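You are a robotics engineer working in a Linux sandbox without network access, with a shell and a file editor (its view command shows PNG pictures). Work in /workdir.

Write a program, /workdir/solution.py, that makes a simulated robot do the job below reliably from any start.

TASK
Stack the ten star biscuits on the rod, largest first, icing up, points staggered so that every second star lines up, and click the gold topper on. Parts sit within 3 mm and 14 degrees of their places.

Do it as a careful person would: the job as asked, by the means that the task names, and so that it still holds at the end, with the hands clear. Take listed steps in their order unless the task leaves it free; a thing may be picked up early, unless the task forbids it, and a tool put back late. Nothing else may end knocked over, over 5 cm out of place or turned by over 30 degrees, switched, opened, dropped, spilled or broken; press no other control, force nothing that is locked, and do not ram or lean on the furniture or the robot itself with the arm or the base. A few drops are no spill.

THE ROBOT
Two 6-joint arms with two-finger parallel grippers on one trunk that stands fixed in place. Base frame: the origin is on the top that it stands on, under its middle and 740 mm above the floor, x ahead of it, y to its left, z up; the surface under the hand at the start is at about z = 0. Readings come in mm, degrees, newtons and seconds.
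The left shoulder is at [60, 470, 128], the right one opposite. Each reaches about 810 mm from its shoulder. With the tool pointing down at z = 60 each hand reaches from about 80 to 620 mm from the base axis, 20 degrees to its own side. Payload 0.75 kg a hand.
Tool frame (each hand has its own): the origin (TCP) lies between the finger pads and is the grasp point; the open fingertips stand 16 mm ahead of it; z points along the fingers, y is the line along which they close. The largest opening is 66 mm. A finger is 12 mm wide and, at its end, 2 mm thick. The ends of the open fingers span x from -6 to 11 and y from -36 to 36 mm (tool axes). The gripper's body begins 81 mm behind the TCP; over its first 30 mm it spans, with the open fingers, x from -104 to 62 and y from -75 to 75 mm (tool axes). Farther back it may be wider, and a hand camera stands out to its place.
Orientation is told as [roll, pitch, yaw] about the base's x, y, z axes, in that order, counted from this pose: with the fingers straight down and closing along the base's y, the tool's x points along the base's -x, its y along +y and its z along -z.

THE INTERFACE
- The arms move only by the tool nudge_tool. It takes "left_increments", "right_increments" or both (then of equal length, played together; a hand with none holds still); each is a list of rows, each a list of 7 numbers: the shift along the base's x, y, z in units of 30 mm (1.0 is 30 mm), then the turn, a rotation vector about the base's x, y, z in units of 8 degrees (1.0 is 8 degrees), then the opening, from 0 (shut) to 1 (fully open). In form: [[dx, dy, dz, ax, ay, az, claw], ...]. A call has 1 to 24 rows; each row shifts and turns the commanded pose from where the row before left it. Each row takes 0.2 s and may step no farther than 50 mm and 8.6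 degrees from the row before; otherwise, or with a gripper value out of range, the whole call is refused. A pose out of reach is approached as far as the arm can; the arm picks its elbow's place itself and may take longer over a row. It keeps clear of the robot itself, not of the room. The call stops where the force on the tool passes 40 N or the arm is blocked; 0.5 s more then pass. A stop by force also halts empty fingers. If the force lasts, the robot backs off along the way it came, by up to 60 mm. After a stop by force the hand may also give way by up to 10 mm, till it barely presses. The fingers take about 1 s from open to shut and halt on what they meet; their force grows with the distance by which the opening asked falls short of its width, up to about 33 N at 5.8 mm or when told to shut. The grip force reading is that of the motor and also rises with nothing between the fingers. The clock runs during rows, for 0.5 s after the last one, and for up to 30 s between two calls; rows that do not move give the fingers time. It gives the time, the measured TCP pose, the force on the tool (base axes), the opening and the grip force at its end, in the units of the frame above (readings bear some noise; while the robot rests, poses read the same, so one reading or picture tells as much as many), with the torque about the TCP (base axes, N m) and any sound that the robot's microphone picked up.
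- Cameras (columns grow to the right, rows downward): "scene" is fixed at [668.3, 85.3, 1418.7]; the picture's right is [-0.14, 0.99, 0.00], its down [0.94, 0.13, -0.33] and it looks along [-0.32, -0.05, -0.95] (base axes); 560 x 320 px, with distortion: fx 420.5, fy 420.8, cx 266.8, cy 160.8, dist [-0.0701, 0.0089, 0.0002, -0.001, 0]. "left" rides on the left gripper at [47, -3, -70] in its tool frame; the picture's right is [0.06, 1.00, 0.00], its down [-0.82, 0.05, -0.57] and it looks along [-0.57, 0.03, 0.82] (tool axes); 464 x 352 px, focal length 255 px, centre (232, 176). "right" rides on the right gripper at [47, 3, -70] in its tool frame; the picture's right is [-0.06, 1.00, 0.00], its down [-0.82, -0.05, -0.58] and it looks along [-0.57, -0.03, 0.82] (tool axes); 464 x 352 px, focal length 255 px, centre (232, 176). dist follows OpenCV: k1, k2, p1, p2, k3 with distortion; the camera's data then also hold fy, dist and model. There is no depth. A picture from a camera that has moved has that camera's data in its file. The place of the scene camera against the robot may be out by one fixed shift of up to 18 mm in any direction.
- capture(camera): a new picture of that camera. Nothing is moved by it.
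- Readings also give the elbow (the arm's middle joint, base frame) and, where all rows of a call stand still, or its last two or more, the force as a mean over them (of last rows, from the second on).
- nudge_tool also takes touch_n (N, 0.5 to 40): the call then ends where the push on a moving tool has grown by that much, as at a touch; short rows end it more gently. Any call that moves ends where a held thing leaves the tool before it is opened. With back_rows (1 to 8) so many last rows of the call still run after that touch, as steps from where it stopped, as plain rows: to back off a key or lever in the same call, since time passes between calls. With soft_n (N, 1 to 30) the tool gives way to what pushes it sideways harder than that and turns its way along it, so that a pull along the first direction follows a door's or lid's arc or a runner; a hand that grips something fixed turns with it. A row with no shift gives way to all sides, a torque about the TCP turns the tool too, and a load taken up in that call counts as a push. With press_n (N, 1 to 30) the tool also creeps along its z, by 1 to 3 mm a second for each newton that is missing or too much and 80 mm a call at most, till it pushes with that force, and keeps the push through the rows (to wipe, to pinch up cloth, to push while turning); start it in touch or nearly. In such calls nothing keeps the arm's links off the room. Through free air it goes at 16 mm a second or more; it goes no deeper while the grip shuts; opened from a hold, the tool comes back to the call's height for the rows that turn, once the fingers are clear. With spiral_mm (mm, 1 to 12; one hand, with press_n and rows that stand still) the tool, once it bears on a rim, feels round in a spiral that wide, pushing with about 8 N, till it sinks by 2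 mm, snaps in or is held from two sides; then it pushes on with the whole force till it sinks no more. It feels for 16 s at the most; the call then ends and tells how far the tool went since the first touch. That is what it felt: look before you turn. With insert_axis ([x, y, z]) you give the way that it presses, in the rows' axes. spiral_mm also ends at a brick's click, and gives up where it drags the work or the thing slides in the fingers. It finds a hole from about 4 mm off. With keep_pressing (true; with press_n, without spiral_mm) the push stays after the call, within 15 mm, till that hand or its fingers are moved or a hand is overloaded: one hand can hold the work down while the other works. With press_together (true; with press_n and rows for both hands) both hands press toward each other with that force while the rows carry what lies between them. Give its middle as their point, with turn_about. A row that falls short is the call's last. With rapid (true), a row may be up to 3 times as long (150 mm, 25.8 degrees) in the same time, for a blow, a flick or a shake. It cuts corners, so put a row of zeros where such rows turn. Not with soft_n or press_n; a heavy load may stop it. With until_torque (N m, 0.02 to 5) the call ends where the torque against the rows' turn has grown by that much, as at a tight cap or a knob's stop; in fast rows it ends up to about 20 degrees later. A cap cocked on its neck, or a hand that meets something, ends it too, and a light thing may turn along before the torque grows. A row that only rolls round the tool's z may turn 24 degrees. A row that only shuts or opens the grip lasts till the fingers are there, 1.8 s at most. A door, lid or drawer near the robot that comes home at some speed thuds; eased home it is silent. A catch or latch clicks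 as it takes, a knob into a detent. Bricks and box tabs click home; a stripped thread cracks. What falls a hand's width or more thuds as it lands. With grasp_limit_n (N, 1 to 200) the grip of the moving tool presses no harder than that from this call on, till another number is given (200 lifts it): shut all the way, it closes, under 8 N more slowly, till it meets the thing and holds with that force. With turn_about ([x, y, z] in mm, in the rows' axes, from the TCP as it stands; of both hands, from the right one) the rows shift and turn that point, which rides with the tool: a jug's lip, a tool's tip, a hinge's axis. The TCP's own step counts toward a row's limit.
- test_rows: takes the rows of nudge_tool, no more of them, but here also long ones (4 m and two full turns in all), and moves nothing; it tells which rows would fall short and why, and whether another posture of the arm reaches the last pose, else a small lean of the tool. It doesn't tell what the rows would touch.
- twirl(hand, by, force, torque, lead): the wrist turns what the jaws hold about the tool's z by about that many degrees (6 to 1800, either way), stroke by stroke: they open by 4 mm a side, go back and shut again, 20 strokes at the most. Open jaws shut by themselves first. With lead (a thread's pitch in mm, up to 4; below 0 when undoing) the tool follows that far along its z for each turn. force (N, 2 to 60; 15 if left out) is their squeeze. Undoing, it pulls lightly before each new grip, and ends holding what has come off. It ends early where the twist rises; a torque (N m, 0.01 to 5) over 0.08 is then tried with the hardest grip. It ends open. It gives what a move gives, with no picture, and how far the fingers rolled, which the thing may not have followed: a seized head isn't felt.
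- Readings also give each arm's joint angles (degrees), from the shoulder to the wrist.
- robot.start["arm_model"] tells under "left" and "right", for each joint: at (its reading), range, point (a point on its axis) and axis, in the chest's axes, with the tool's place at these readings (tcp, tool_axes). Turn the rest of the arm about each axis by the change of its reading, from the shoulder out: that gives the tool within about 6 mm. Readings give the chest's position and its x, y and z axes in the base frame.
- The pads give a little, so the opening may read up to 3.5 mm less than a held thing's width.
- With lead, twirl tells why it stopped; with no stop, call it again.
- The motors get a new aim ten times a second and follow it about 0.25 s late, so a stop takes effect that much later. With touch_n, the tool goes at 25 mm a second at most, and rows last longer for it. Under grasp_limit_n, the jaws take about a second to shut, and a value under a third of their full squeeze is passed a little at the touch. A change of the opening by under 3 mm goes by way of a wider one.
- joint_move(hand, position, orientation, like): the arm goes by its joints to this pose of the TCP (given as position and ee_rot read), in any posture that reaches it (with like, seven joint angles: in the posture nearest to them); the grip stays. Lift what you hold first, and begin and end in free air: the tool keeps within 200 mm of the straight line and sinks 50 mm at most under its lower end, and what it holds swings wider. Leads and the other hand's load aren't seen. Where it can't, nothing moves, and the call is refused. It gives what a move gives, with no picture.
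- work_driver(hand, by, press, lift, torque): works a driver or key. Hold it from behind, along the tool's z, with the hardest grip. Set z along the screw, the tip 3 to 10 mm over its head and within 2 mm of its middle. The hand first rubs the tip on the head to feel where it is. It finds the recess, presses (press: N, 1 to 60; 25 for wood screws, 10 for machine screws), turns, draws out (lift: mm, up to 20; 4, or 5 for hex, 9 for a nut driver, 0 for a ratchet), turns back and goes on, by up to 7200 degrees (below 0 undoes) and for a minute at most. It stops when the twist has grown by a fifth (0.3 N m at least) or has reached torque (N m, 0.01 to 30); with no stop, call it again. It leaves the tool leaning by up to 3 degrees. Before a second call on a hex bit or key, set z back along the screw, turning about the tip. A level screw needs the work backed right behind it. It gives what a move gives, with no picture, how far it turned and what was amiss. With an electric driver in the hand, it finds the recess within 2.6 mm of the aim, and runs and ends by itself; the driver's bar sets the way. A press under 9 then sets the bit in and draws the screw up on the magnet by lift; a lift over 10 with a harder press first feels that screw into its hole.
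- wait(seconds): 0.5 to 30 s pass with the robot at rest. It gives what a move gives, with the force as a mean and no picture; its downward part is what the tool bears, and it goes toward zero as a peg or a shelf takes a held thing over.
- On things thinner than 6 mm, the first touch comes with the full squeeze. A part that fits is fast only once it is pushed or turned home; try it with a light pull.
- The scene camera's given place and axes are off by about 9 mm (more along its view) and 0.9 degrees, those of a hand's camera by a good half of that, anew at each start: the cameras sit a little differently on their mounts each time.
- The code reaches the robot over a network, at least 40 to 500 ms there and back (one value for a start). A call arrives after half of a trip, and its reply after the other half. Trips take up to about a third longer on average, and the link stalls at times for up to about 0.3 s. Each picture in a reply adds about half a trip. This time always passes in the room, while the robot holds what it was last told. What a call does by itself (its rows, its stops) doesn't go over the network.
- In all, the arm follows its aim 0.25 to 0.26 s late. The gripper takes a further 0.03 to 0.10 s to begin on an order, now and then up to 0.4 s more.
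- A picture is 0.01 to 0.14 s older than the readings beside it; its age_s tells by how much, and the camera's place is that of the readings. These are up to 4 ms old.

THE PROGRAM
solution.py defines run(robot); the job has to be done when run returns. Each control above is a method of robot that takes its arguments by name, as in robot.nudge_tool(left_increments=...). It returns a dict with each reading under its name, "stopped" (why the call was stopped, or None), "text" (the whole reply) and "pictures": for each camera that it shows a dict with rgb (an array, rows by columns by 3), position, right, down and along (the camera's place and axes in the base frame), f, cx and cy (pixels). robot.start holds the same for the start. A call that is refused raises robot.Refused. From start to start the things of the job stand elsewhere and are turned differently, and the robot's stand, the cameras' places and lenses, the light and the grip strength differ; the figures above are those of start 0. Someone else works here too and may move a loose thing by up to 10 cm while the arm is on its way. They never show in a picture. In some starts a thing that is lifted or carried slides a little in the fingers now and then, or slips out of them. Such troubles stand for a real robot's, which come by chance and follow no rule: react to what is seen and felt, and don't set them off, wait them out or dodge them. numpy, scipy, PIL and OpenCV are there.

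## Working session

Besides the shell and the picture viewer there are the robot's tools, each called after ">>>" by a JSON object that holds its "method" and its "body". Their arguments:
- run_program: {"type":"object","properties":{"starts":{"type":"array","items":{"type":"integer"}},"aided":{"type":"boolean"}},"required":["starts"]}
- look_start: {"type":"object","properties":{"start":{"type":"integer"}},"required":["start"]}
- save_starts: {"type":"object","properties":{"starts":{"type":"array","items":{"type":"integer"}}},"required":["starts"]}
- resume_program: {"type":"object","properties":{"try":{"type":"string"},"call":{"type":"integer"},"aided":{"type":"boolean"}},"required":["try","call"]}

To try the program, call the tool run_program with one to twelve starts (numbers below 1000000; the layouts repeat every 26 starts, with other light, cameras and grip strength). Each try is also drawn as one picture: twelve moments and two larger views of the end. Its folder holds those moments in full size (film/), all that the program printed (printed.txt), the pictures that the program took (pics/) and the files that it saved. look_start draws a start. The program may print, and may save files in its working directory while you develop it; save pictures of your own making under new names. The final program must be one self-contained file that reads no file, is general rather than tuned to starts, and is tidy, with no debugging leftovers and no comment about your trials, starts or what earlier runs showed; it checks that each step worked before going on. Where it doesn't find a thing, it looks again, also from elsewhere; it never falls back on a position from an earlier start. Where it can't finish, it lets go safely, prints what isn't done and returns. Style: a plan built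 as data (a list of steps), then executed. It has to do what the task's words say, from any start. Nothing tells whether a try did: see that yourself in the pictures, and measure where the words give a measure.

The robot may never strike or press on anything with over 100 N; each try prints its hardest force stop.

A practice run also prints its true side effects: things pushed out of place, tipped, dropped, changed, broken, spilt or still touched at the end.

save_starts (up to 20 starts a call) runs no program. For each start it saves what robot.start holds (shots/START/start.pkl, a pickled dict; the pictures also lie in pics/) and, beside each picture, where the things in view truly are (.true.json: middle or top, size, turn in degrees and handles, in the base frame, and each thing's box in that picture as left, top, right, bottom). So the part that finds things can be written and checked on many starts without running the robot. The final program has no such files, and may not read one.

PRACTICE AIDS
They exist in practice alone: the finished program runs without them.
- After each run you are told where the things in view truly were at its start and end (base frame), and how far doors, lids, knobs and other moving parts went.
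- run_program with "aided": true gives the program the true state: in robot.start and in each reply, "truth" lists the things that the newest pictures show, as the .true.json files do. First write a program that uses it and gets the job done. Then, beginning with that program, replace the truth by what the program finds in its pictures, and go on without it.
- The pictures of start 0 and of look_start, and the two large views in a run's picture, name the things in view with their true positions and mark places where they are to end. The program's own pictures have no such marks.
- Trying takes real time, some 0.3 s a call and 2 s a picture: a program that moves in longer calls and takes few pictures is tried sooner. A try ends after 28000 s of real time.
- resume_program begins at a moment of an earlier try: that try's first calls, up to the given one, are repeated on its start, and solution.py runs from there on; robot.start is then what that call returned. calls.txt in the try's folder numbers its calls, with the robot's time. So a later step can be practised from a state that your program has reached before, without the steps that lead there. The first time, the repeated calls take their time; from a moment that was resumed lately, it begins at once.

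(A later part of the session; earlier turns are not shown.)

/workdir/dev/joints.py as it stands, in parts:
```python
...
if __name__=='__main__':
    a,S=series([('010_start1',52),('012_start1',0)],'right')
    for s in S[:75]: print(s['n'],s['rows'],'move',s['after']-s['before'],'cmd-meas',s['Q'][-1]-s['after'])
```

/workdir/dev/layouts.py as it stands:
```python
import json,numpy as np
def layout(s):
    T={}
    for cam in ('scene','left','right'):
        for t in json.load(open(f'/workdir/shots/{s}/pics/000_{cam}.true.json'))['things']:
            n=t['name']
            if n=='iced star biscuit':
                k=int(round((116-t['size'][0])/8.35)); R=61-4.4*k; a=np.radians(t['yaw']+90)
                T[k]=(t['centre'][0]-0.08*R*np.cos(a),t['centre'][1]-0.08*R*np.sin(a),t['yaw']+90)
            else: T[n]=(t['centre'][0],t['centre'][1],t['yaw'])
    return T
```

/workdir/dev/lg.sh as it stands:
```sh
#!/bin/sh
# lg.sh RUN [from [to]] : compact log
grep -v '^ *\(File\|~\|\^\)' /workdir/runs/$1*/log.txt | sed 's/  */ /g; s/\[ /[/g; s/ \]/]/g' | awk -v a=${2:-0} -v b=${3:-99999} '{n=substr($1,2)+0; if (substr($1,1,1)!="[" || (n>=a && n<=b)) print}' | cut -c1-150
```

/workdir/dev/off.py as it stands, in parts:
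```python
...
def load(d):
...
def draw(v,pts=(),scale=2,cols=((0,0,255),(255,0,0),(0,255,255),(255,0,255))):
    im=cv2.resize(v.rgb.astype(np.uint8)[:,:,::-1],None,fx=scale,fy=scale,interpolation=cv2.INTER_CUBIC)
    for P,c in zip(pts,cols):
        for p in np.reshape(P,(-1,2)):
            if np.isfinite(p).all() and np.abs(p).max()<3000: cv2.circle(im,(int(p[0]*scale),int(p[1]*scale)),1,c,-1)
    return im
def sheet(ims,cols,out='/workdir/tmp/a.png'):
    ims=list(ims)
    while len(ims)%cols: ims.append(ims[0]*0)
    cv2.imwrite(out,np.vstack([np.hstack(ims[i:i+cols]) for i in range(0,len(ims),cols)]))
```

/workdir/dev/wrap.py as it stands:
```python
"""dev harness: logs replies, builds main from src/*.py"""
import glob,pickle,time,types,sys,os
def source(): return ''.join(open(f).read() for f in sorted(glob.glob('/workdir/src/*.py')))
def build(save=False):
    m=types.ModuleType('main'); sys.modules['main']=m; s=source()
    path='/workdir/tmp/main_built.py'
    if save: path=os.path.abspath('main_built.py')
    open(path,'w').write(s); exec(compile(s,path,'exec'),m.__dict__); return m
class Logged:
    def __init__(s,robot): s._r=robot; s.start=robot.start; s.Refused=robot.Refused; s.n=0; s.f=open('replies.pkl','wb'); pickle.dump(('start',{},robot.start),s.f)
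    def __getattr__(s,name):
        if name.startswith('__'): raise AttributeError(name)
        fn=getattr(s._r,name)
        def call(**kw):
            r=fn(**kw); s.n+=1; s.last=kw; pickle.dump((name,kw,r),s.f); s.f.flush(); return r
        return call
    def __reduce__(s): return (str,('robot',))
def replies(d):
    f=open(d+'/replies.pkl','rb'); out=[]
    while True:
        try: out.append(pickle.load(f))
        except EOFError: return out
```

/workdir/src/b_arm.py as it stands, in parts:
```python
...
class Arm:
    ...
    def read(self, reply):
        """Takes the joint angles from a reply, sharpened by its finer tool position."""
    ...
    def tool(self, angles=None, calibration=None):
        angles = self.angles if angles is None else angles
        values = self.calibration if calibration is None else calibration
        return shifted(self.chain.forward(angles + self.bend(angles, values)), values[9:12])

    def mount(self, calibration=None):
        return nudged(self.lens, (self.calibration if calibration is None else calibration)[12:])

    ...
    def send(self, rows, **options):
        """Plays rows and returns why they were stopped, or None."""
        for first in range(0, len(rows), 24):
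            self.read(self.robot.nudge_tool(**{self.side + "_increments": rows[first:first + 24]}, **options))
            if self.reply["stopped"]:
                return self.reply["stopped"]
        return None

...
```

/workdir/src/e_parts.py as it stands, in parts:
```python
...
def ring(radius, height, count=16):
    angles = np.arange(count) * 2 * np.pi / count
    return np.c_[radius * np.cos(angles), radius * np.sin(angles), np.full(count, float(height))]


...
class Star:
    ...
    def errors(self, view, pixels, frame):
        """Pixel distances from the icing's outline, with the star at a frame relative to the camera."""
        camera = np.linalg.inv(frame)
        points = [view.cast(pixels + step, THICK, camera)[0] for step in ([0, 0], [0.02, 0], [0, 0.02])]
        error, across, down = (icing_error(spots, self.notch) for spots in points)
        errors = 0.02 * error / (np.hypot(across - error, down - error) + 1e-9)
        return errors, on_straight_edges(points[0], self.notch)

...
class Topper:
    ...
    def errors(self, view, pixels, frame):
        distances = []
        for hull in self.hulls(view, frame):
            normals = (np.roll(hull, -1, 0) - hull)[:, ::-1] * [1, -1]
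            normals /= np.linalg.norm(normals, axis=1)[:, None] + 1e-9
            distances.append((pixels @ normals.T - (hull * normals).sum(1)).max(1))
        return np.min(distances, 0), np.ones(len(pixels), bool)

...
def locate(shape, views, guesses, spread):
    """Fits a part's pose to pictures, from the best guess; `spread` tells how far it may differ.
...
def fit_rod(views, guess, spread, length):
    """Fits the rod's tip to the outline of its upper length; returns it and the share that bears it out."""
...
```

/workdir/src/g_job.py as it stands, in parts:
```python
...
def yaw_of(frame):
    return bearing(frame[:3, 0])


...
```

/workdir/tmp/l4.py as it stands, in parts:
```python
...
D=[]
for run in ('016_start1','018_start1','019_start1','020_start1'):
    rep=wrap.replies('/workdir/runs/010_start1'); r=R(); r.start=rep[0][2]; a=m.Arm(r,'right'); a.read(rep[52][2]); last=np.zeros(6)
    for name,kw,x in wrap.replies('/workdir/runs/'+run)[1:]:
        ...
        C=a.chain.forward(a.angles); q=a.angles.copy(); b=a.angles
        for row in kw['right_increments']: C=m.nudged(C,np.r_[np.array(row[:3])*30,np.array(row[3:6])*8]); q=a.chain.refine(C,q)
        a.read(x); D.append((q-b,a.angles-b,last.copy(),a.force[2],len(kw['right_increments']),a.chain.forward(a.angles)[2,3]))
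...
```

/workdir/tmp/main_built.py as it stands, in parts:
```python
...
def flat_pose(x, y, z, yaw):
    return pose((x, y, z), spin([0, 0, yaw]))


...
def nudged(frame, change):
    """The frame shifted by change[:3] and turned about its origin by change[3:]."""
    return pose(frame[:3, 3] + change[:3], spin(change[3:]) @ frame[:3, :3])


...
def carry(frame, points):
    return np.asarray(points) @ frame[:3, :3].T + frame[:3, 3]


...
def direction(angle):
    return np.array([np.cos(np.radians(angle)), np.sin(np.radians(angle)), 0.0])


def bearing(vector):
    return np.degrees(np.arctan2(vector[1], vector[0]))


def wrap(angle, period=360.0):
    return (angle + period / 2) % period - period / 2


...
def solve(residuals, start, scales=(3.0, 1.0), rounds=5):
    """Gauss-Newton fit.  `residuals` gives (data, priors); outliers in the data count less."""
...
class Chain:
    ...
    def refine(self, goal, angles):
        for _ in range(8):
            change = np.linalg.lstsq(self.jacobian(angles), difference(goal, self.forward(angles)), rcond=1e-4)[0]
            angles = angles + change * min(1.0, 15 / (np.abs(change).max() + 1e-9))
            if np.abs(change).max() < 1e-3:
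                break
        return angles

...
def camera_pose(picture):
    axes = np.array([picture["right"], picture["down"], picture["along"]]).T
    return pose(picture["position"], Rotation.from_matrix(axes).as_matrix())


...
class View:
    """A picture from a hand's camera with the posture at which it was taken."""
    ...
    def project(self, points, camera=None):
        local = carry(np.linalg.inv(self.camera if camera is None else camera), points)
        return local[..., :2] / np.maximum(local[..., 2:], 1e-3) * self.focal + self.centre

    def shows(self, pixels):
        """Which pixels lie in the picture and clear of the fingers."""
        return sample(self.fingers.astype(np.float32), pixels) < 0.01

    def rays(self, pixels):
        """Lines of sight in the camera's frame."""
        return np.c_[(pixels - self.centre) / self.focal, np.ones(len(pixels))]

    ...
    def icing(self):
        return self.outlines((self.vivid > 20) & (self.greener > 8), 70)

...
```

```bash
cd /workdir; dev/lg.sh 021 | head -120
```

```text
[52] === step 1 stack [0]
[52] choose star 1 right [302.89 -343.56 0. 0. 0. -41.63] lean 36
[54] locate star 1 [304.2 -343.1 0.2 0.2 -0.2 -41.7] 1.00 in hand [2.8 6.4 -78.2 1.3 12.7 0.1] w 65.9
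[55] glide z=44.2 err [-0.7 0.1 1.1 -0.2 -0. -0.3] F [0.1 1.6 6.]
[56] locate star 1 [304.1 -342.5 0.5 0.2 -0.3 -41.6] 1.00 in hand [6.5 0.3 -47. 0.5 12. 0.3] w 65.9
[57] glide z=37.0 err [0.7 -0.9 -0.5 0.2 -0.2 0.1] F [-0.3 2.3 5.7]
[58] plunge -3.5 err [0.3 1.4 3.2 0.1 -0.2 0.] F [0.8 1.5 5.7]
[59] locate star 1 [303.7 -342.1 0.6 0.2 -0.3 -41.6] 1.00 in hand [8.2 -1.4 -35.5 0.3 12.1 0.] w 65.9
[60] centre err [0. 1. 2.4 -0.1 -0.2 0.1] q [57. 3. 138. -45. 55. 128.]
[61] plunge 3.0 err [0.3 -0.5 -3.3 -1. -0.5 0.2] F [-0.8 1.9 7.8]
[62] glide z=26.1 err [0.3 -1.5 0. -0.6 0.1 -0.1] F [6.1 6.6 -4.]
[63] plunge 0.0 err [-0.4 -1.4 3.4 -0.7 -0.5 0.4] F [-3.7 -0.4 20.]
[64] grip 0.0 -> 65.1 31.0
[65] glide z=69.6 err [-1.4 -2.9 -4.2 -0.5 0.5 -0.3] F [0.7 -1.3 -10.4]
[66] locate star 1 [298.2 -342.9 41.5 0.5 -0. -42.] 1.00 in hand [12.3 -0.1 -27.9 1.7 12.3 -0.6] w 65.0
[68] locate star 1 [285.1 -23.6 195.7 -1.5 2.1 60.1] 0.97 in hand [11.5 -0.2 -27.6 1.9 12.6 -0.7] w 65.1
[70] locate star 1 [231.3 9.1 208.5 -0.4 -0.2 60.2] 1.00 in hand [11.5 -0.1 -27.7 1.9 12.7 -0.6] w 65.1
[70] rod [262.96 1.24 151.06] share 0.98 2
[71] glide z=193.5 err [-0.1 2.7 0.6 -0.1 -0.1 -0.3] F [0.2 1.2 5.3]
[72] locate star 1 [261.2 2.4 169.5 0.1 -0.2 59.6] 1.00 in hand [11.4 -0.1 -27.7 1.9 12.7 -0.7] w 65.1
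[73] glide z=182.0 err [-0.3 -1.2 0.3 -0.3 -0.1 0.2] F [-0.5 1.4 4.4]
[74] plunge -3.5 err [-0.1 -1.6 4.9 -0.3 -0. 0.2] F [-0.7 0.5 5.7]
[75] plunge -3.5 err [0.8 -2.2 2.2 -0.3 0.1 0.2] F [-0.2 -0.5 3.7]
[77] centre err [-0.6 -0.2 1.1 -0.1 0.5 0.3] q [70. 7. 99. -10. 38. 13.]
[78] plunge 4.0 err [0.4 0.3 0.2 0. 0.4 0.3] F [-2.2 -0.9 11.2]
[79] locate star 1 [263.9 1.7 150.9 -0.4 0.1 60.2] 1.00 in hand [11.6 -0.2 -27.9 1.8 12.7 -0.8] w 65.1
[80] glide z=193.7 err [-0.9 0.6 -2.7 -0.1 0.4 0.5] F [1. 2.2 -7.4]
[81] locate star 1 [262.2 0.6 166.6 -0.3 0.1 60.6] 1.00 in hand [11.5 -0.2 -27.8 1.9 12.7 -0.7] w 65.1
[82] glide z=182.1 err [-1.5 -0.6 -2. -0.3 0.4 0.1] F [0.2 -1.1 4.1]
[83] centre err [-0.6 -0.1 4.4 -0.1 0.1 0.1] q [70. 6. 99. -11. 38. 13.]
[84] plunge 4.0 err [0.1 0.2 -0.1 -0. 0.5 0.1] F [-5.6 -11.7 4.2]
[85] locate star 1 [263.4 1.5 150.9 -0.6 0. 60.] 1.00 in hand [11.5 -0.2 -27.8 1.8 12.8 -0.8] w 65.0
[86] glide z=193.7 err [1.3 -0.8 -3.6 -0. 0.2 -0.] F [-0.2 1.7 -8.2]
[87] locate star 1 [264.8 1.6 165.8 -0.2 0.2 60.1] 1.00 in hand [11.4 -0.1 -27.8 2. 12.8 -0.7] w 65.0
[88] glide z=182.1 err [-0.5 -0.5 -0.7 -0.1 0.2 -0.] F [0.1 1.1 4.6]
[89] plunge -3.5 err [-0.8 -0.7 -0.6 -0.2 0.9 -0.1] F [-3.7 -7.9 0.2]
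[91] centre err [0. -0.1 0.4 -0.2 0.6 -0.3] q [70. 7. 99. -11. 38. 14.]
[92] plunge 4.0 err [0.1 0.2 -0.3 -0.1 0.6 -0.3] F [-0.7 -2.3 10.1]
[93] locate star 1 [263.3 1.3 150.8 -0.7 0.1 59.4] 1.00 in hand [11.5 -0.2 -27.9 1.8 12.8 -0.9] w 65.0
[94] glide z=193.7 err [-0.1 -0.4 -1.1 0.2 0.3 -0.1] F [-0.1 1.6 -8.3]
[95] locate star 1 [263.8 0.6 168.4 -0. 0.4 60.1] 1.00 in hand [11.4 -0.2 -27.9 2. 12.8 -0.8] w 65.0
[96] glide z=182.2 err [-0.6 -0.8 -1.4 0.1 0.3 0.1] F [1. 0.7 5.]
[97] plunge -3.5 err [-0.7 -1.8 2.4 -0.2 0.5 -0.] F [-0.1 -1.4 4.]
[105] centre err [0.2 0.7 3.6 -0.1 0.3 0.2] q [70. 6. 99. -11. 38. 13.]
[106] plunge 4.0 err [0.1 0.4 -0.1 -0.4 0.7 0.1] F [-2.3 -7.1 8.2]
[107] locate star 1 [262.9 1.4 150.6 -1. -0.1 59.9] 1.00 in hand [11.5 -0.2 -28. 1.9 12.9 -0.9] w 65.0
[108] glide z=193.8 err [1.4 0.8 -2.2 -0. 0.2 -0.] F [0.5 1.1 -8.3]
[109] locate star 1 [263.4 2.1 167.7 -0.2 0.2 60.1] 1.00 in hand [11.3 -0.1 -27.9 2.1 12.9 -0.7] w 65.0
[110] glide z=182.2 err [-0.3 0.5 -1. -0.1 0.2 0.1] F [0.6 0.6 4.9]
[111] plunge -3.5 err [-0.3 0.6 3.2 -0.2 0.2 0.1] F [0.5 -0.4 4.6]
[113] centre err [0.2 -0.3 3.1 -0.1 0.3 0.2] q [70. 6. 99. -11. 38. 13.]
[114] plunge 4.0 err [0.7 0.4 0.3 -0.1 0.5 0.6] F [-4.9 -14. 5.2]
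[115] locate star 1 [263.7 2. 151. -0.6 -0. 60.4] 1.00 in hand [11.3 -0.2 -28. 2. 12.9 -1.] w 65.0
[116] glide z=193.8 err [0.5 -0. -2.4 -0.1 0.2 0.1] F [1.2 2.1 -8.8]
[117] locate star 1 [263.6 1.8 167.1 -0.2 0.1 60.2] 1.00 in hand [11.2 -0.2 -27.9 2.1 12.9 -0.9] w 65.0
[118] glide z=182.2 err [0.4 0.3 -0.2 -0.3 0.2 0.3] F [1.5 1.6 5.]
[119] plunge -3.5 err [-0.8 -0.2 1. -0.4 0.7 0.2] F [-0.8 -5.6 0.2]
[122] centre err [0.4 0.1 1.1 -0.2 0.3 -0.1] q [70. 7. 99. -11. 38. 14.]
[123] plunge 4.0 err [0.6 0.3 0.4 -0.1 0.3 -0.1] F [-1.5 -5.6 8.9]
[124] locate star 1 [263.5 1.8 151.1 -0.3 -0. 59.8] 1.00 in hand [11.2 -0.2 -27.9 2.1 12.9 -0.9] w 65.0
[124] TROUBLE star 1 does not go onto the rod
Traceback (most recent call last):
main.Trouble: star 1 does not go onto the rod
```

```bash
cd /workdir; cat >> dev/off.py <<'E'
def loadck(d,ck=99):
    """job from a checkpoint + the views of that run, with that job's calibration"""
    _,job=pickle.load(open(f'/workdir/runs/{d}/ck{ck}.pkl','rb')); rep=wrap.replies('/workdir/runs/'+d); views={}
    first=min(int(l[1:l.index(']')]) for l in open(f'/workdir/runs/{d}/log.txt') if l[0]=='[')
    arms={a.side:a for a in job.arms}
    for i,(name,kw,x) in enumerate(rep):
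        if name=='capture':
            if kw['camera']=='scene': continue
            a=arms[kw['camera']]; p=x['pictures'][a.side]; q=a.chain.refine(m.camera_pose(p)@np.linalg.inv(a.lens),a.angles); views[first+i]=m.View(a,p,q)
        elif 'left_position' in x:
            for a in arms.values(): a.read(x)
    return job,views
E
cat > tmp/r1.py <<'E'
import sys; sys.path.insert(0,'/workdir/dev')
from off import *
job,V=loadck('021_start1'); tip=job.room.tip; print(tip, job.arms[1].calibration)
ims=[]
for n in (68,70,72,79,81,124):
    v=V[n]; c=v.camera; away=m.direction(m.bearing(tip-c[:3,3])); aside=np.cross([0,0,1],away)
    P=np.array([tip+s*4*aside-[0,0,d] for s in(-1,1) for d in range(0,141,10)]); P=np.vstack([P,m.ring(4,0)+tip,m.ring(70,12,40)+tip*[1,1,0]])
    ims.append(draw(v,[v.project(P)],scale=1.4)); print(n,c[:3,3])
sheet(ims,3)
for ns in ((68,70),(68,),(70,),(68,70,72,81,87),):
    for L in (30,70,130): print(ns,L,*m.fit_rod([V[n] for n in ns],tip,[4,4,2],L))
E
python tmp/r1.py
```

```text
[262.96   1.24 151.06] [-0.1  -0.66 -0.01 -0.69  0.76  1.77  0.88  1.28  0.22  0.56 -1.34  0.34  5.05  2.83  6.49  0.02 -0.17 -0.14]
68 [ 232.84 -103.18  244.12]
70 [177.21 -71.61 252.96]
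72 [206.49 -78.16 213.37]
79 [210.22 -79.29 195.84]
81 [209.14 -80.6  211.38]
124 [209.34 -78.75 195.53]
(68, 70) 30 [262.94   1.22 151.12] 1.0
(68, 70) 70 [262.97   1.25 151.05] 0.98
(68, 70) 130 [262.98   1.27 150.99] 1.0
(68,) 30 [263.32   2.55 149.75] 1.0
(68,) 70 [263.28   2.39 149.86] 1.0
(68,) 130 [263.23   2.18 149.99] 1.0
(70,) 30 [264.33   2.4  149.63] 1.0
(70,) 70 [264.19   2.29 149.75] 1.0
(70,) 130 [264.09   2.19 149.85] 1.0
(68, 70, 72, 81, 87) 30 [263.04   1.17 151.17] 0.7454545454545455
(68, 70, 72, 81, 87) 70 [263.03   1.09 151.19] 0.7464788732394366
(68, 70, 72, 81, 87) 130 [263.02   1.1  151.16] 0.6530612244897959
```

View /workdir/tmp/a.png

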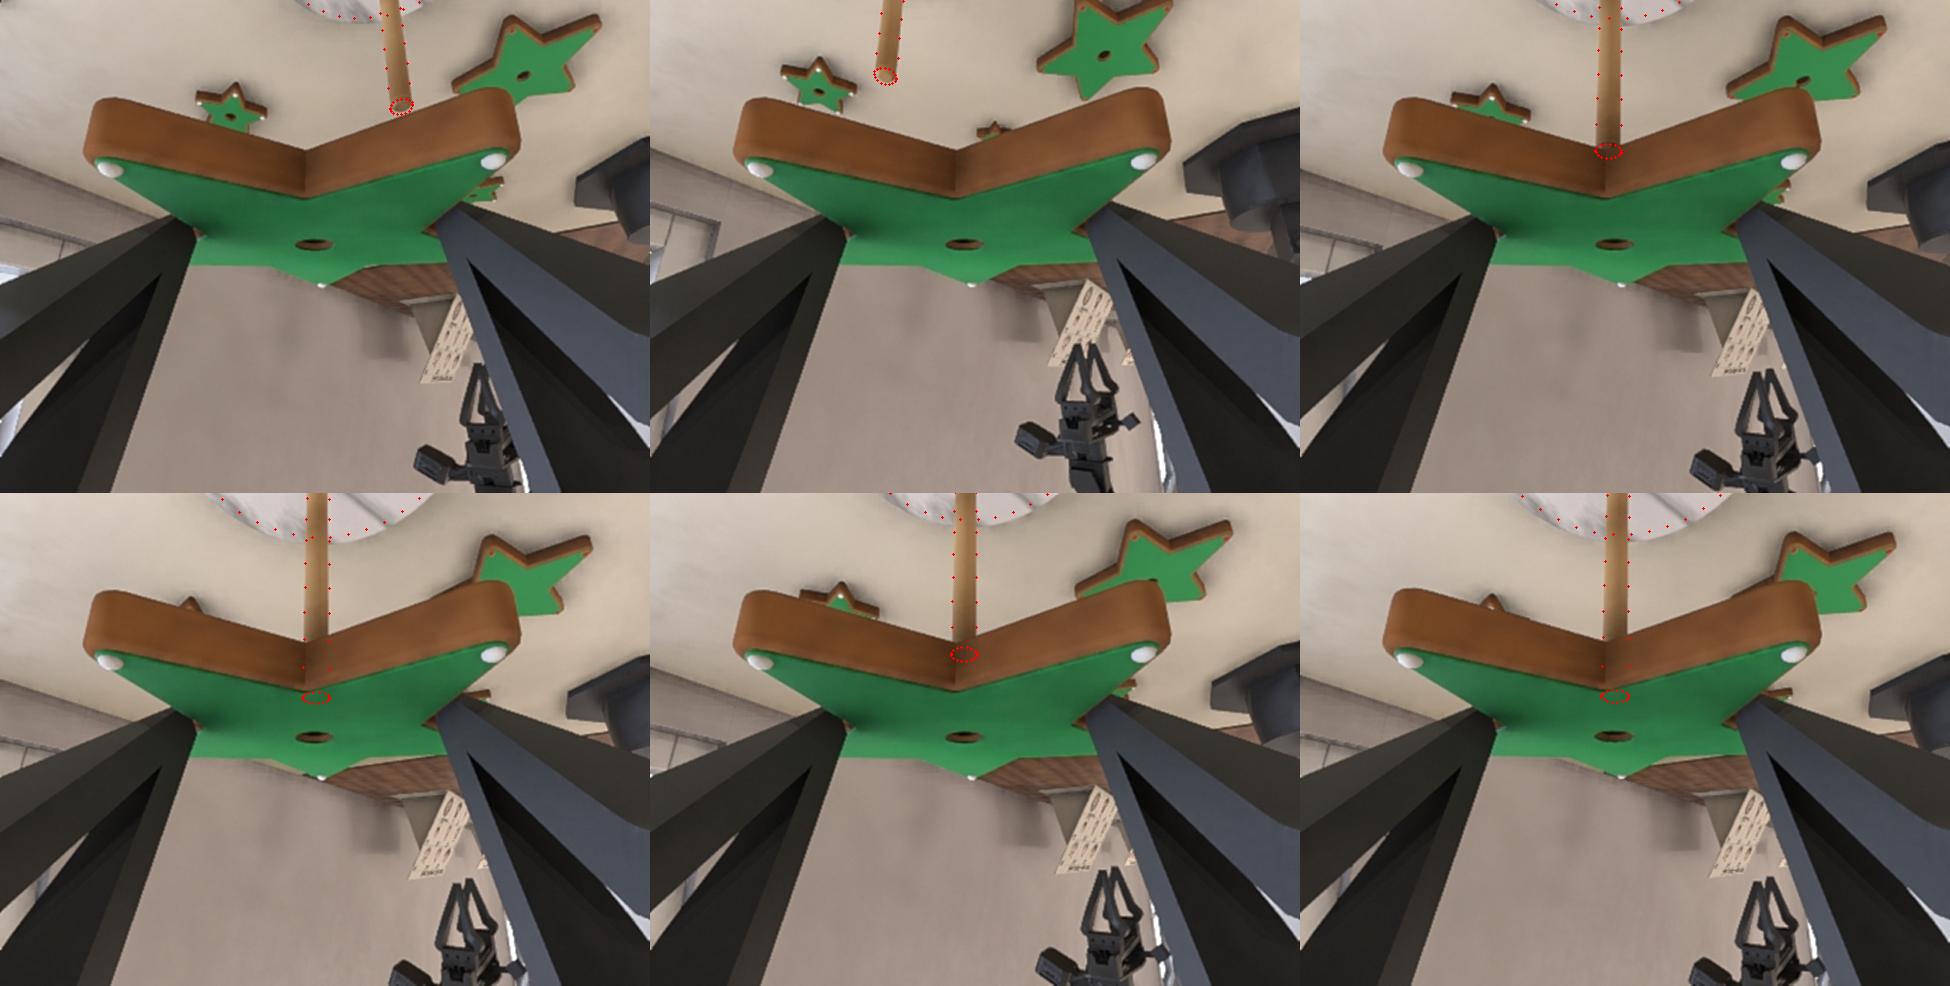

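```bash
cd /workdir; cat > tmp/r2.py <<'E'
import sys; sys.path.insert(0,'/workdir/dev')
from off import *
job,V=loadck('021_start1'); st=job.stars[0]; arm=job.arms[1]
ims=[]
for n,box in ((59,(120,40,360,200)),(72,(120,70,360,230))):
    v=V[n]; F=v.tool@arm.held if n>64 else m.flat_pose(303.7,-342.1,.6,-41.6)
    F,q=m.locate(st,[v],[F],[3,3,3,5,5,5]); print(F[:3,3],q)
    o=np.vstack([a for a,_ in v.icing()]); e,s=st.errors(v,o,np.linalg.inv(v.camera)@F); k=np.abs(e)<3
    x0,y0,x1,y1=box; S=4
    im=cv2.resize(v.rgb.astype(np.uint8)[y0:y1,x0:x1,::-1],None,fx=S,fy=S,interpolation=cv2.INTER_CUBIC); im2=im.copy()
    for p,ee in zip(o[k][::2],e[k][::2]):
        c=(0,0,255) if ee>.25 else (255,0,0) if ee<-.25 else (255,255,255); cv2.circle(im2,(int((p[0]-x0)*S),int((p[1]-y0)*S)),1,c,-1)
    ims+=[im,im2]
sheet(ims,2)
E
python tmp/r2.py
```

```text
[ 303.72 -342.08    0.61] 1.0
[261.18   2.43 169.55] 1.0
```

View /workdir/tmp/a.png

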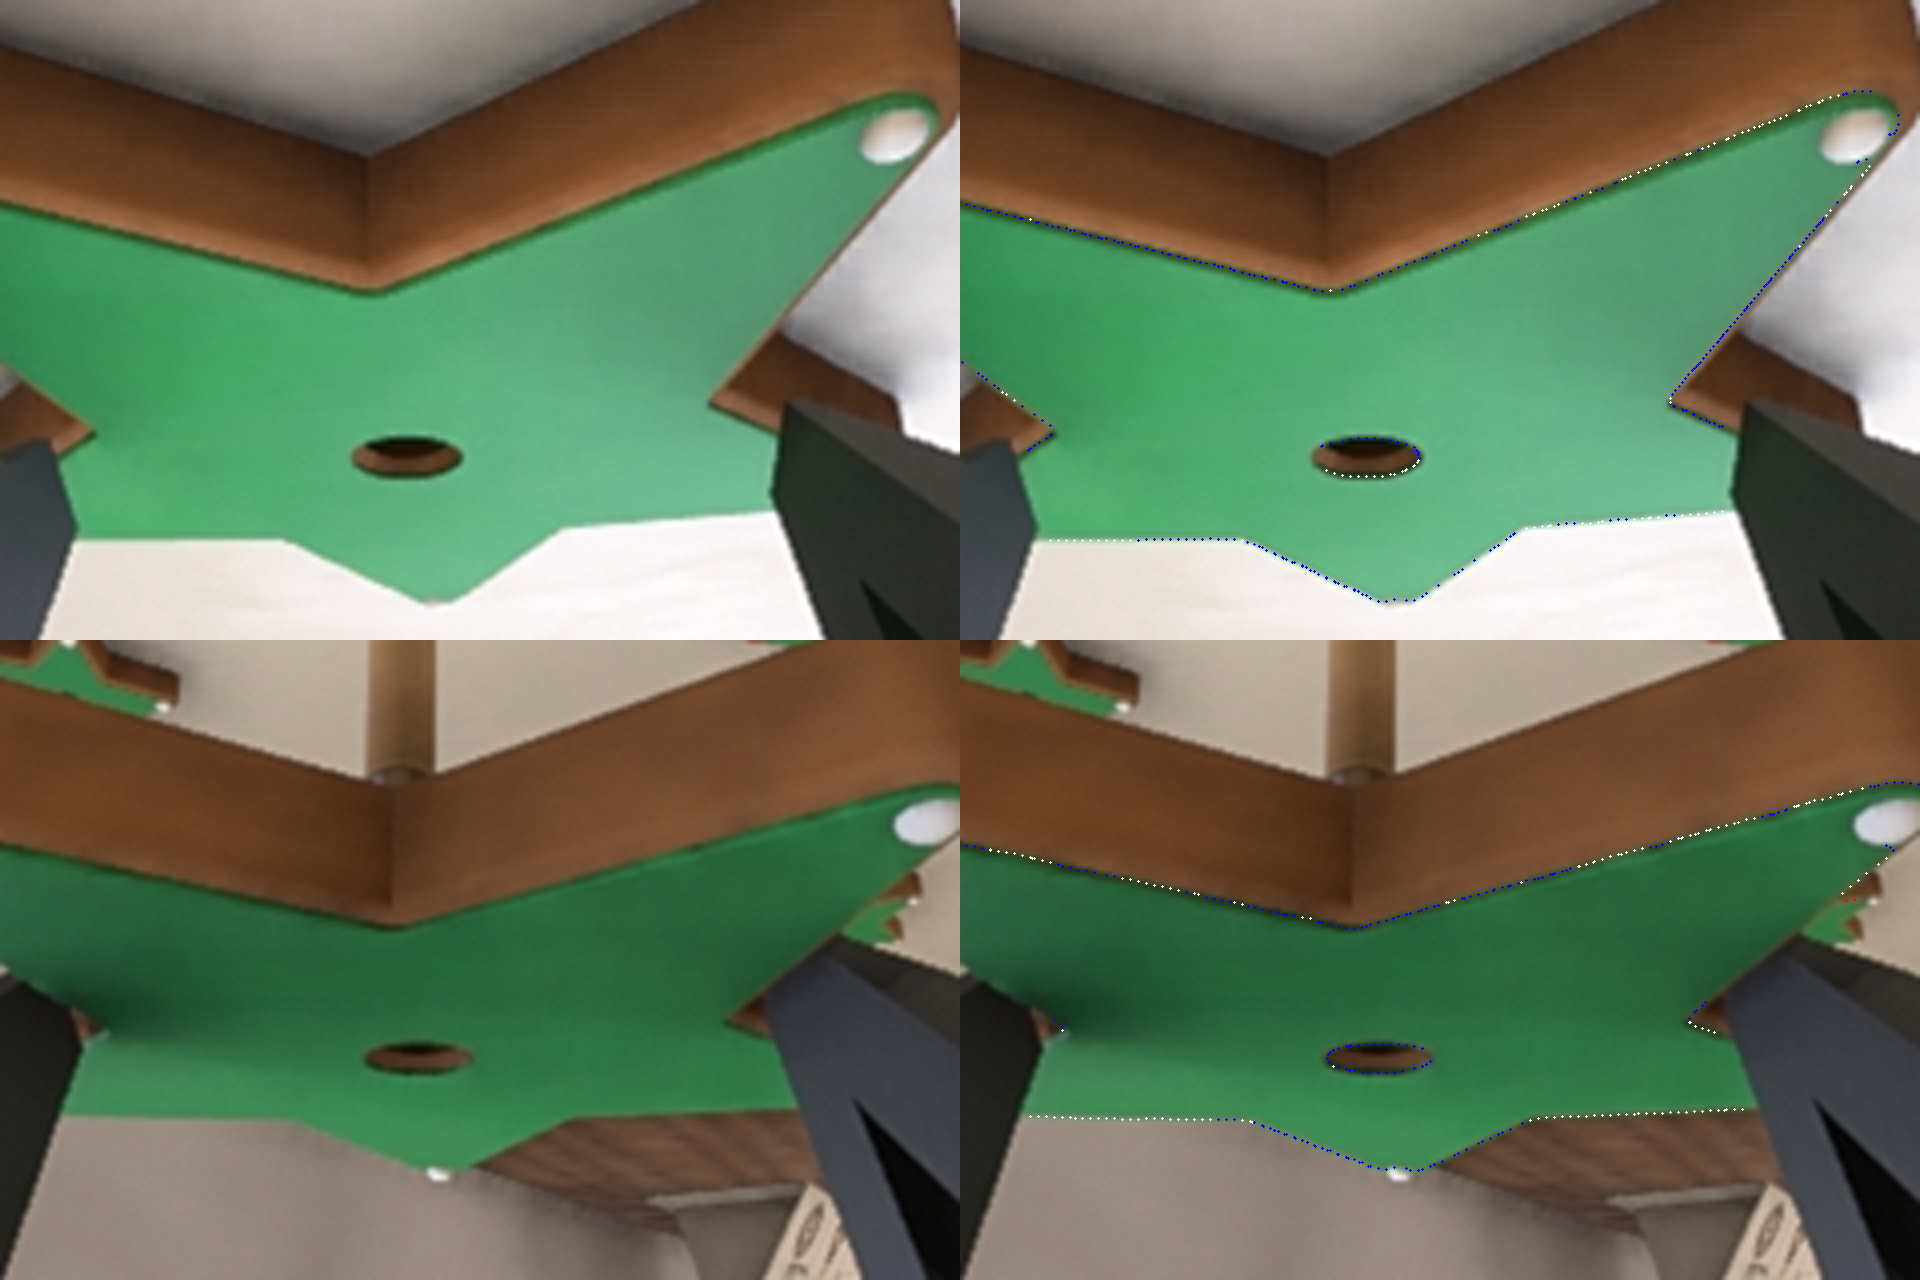

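```bash
cd /workdir; cat > tmp/s1.py <<'E'
import sys; sys.path.insert(0,'/workdir/dev')
from off import *
from scipy.optimize import least_squares
from scipy.sparse import lil_matrix
job0,_=loadck('010_start1',1); arms={a.side:a for a in job0.arms}; stars=job0.stars
obs=[]; poses={}
def add(v,k,key,F,close):
    st=stars[k]; o=np.vstack([np.zeros((0,2))]+[a for a,_ in v.icing()])
    if not len(o): return
    F2,q=m.locate(st,[v],[F],[3,3,1,.4,.4,5])
    e,s=st.errors(v,o,np.linalg.inv(v.camera)@F2); o=o[(np.abs(e)<1.2)&s]
    if q<.85 or len(o)<40: return
    obs.append((v,k,key,o[::1+len(o)//(120 if close else 50)],close)); poses.setdefault(key,np.r_[F2[:2,3],m.yaw_of(F2)]); return m.flat_pose(*F2[:2,3],0,m.yaw_of(F2))
_,V=loadck('010_start1',1)
for n,v in V.items():
    if n>52: continue
    v.arm=arms[v.arm.side]
    for st in stars:
        F=job0.room.loose[st]
        if v.shows(v.project(F[:3,3][None])).all(): add(v,st.k,(st.k,0),F,False)
print(len(obs))
for run,k,lo,hi in (('012_start1',3,0,110),('012_start1',7,111,999),('016_start1',3,0,210),('017_start1',0,0,999),('018_start1',0,0,999),('019_start1',0,0,999),('020_start1',0,0,140),('021_start1',0,0,60),('015_start1',0,0,60)):
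    _,V=loadck(run,1); key=(k,0); F=job0.room.loose[stars[k]]; cnt=0
    rep=wrap.replies('/workdir/runs/'+run); a=arms['right']
    for i,(name,kw,x) in enumerate(rep):
        n=52+i
        if not lo<=n<=hi: continue
        if name=='nudge_tool' and 'right_increments' in kw:
            a.read(x)
            if m.carry(a.tool(),m.TIP_BACK)[2]<12.5: key=(k,run,n); low=True
            else: low=False
            if x['right_grip_force']>2: low=True; key=(k,run,n)
        if name=='capture' and not low:
            v=V[n]; v.arm=a
            F2,q=m.locate(stars[k],[v],[m.nudged(F,[p,r,0,0,0,0]) for p in(-6,0,6) for r in(-6,0,6)],[6,6,1,.4,.4,8]); r=add(v,k,key,m.flat_pose(*F2[:2,3],0,m.yaw_of(F2)),True)
            if r is not None: F=r
print(len(obs),len(poses))
pickle.dump((job0,[(v.arm.side,v.angles,v.rays(o),v.focal,k,key,close) for v,k,key,o,close in obs],poses),open('/workdir/tmp/obs1.pkl','wb'))
E
time python tmp/s1.py
cat > tmp/s2.py <<'E'
import sys; sys.path.insert(0,'/workdir/dev')
from off import *
from scipy.optimize import least_squares
job,obs,poses=pickle.load(open('/workdir/tmp/obs1.pkl','rb')); arms={a.side:a for a in job.arms}; keys=list(poses)
cal0=np.r_[arms['left'].calibration,arms['right'].calibration]
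R_=np.vstack([o[2] for o in obs]); I=np.concatenate([[i]*len(o[2]) for i,o in enumerate(obs)]); K=np.array([o[4] for o in obs])[I]; PI=np.array([keys.index(o[5]) for o in obs]); A=np.array([o[1] for o in obs]); L=np.array([o[0]=='left' for o in obs]); CL=np.array([o[6] for o in obs])
def res(x,fix,split=False):
    cal=x[:36]; notch=x[36:46]; t,fl,hole,blur=x[46:50]; P=x[50:].reshape(-1,3)
    if fix: t=0
    C=np.zeros((len(obs),4,4))
    for s,sel,c in(('left',L,cal[:18]),('right',~L,cal[18:])): C[sel]=arms[s].tool(A[sel],c)@arms[s].mount(c)
    F=np.array([np.linalg.inv(m.flat_pose(p[0],p[1],0,p[2])) for p in P])[PI]@C; F=F[I]
    def err(rays):
        d=np.einsum('nij,nj->ni',F[:,:3,:3],rays); E=[]
        for h in(12,12-t):
            p=F[:,:3,3]+d*((h-F[:,2,3])/d[:,2])[:,None]; r=np.hypot(p[:,0],p[:,1]); a=np.abs(m.wrap(np.arctan2(p[:,1],p[:,0]),.4*np.pi)); f=np.radians(fl)
            E.append(np.where(r<(hole+notch[K])/2,hole-r,r*np.sin(a+f)-notch[K]*np.sin(.2*np.pi+f)))
        return np.minimum(*E)
    e=err(R_); s=.02/255; g=np.hypot(err(R_+[s,0,0])-e,err(R_+[0,s,0])-e)/.02; e=e/g-blur
    if split: return e
    return np.r_[e/.4,(cal-cal0)/np.tile(np.r_[m.Arm.SPREAD[:12],.15,.15,.15,.1,.1,.1],2)]
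for fix in(1,0):
    x0=np.r_[cal0,m.ICING_NOTCH,.5,24.8,5.6,0,np.concatenate([poses[k] for k in keys])]
    x=m.solve(lambda x:(res(x,fix),[]),x0,(3,),7); e=res(x,fix,True)
    print('rms close %.3f far %.3f'%(e[CL[I]].std(),e[~CL[I]].std()),'t,flank,hole,blur',x[46:50]); print(' notch-model',x[36:46]-m.ICING_NOTCH); print(' cal',x[18:36]-cal0[18:])
E
time python tmp/s2.py
```

```text
66
168 41
rms close 0.330 far 0.347 t,flank,hole,blur [ 0.5  24.51  5.54  0.03]
 notch-model [ 0.12  0.01 -0.13  0.09 -0.08 -0.16 -0.11 -0.1  -0.04  0.04]
 cal [ -1.9    0.53   0.24   0.02  -0.     0.16  -0.88  -1.27   1.22  -3.39 132.36   0.88  -0.38   0.4   -0.63   0.11   0.01  -0.12]
rms close 0.319 far 0.338 t,flank,hole,blur [ 0.31 24.54  5.6  -0.06]
 notch-model [ 0.07  0.1  -0.04  0.05  0.03 -0.06 -0.04 -0.16  0.05  0.12]
 cal [ 0.18  0.53  0.22 -0.    0.03  0.15 -0.88 -1.3   0.54 66.93  0.28  0.22 -0.39  0.35 -1.08  0.1   0.01 -0.13]
real	0m52.573s
user	0m50.630s
sys	0m1.768s

real	0m59.650s
user	1m0.601s
sys	0m0.949s
```

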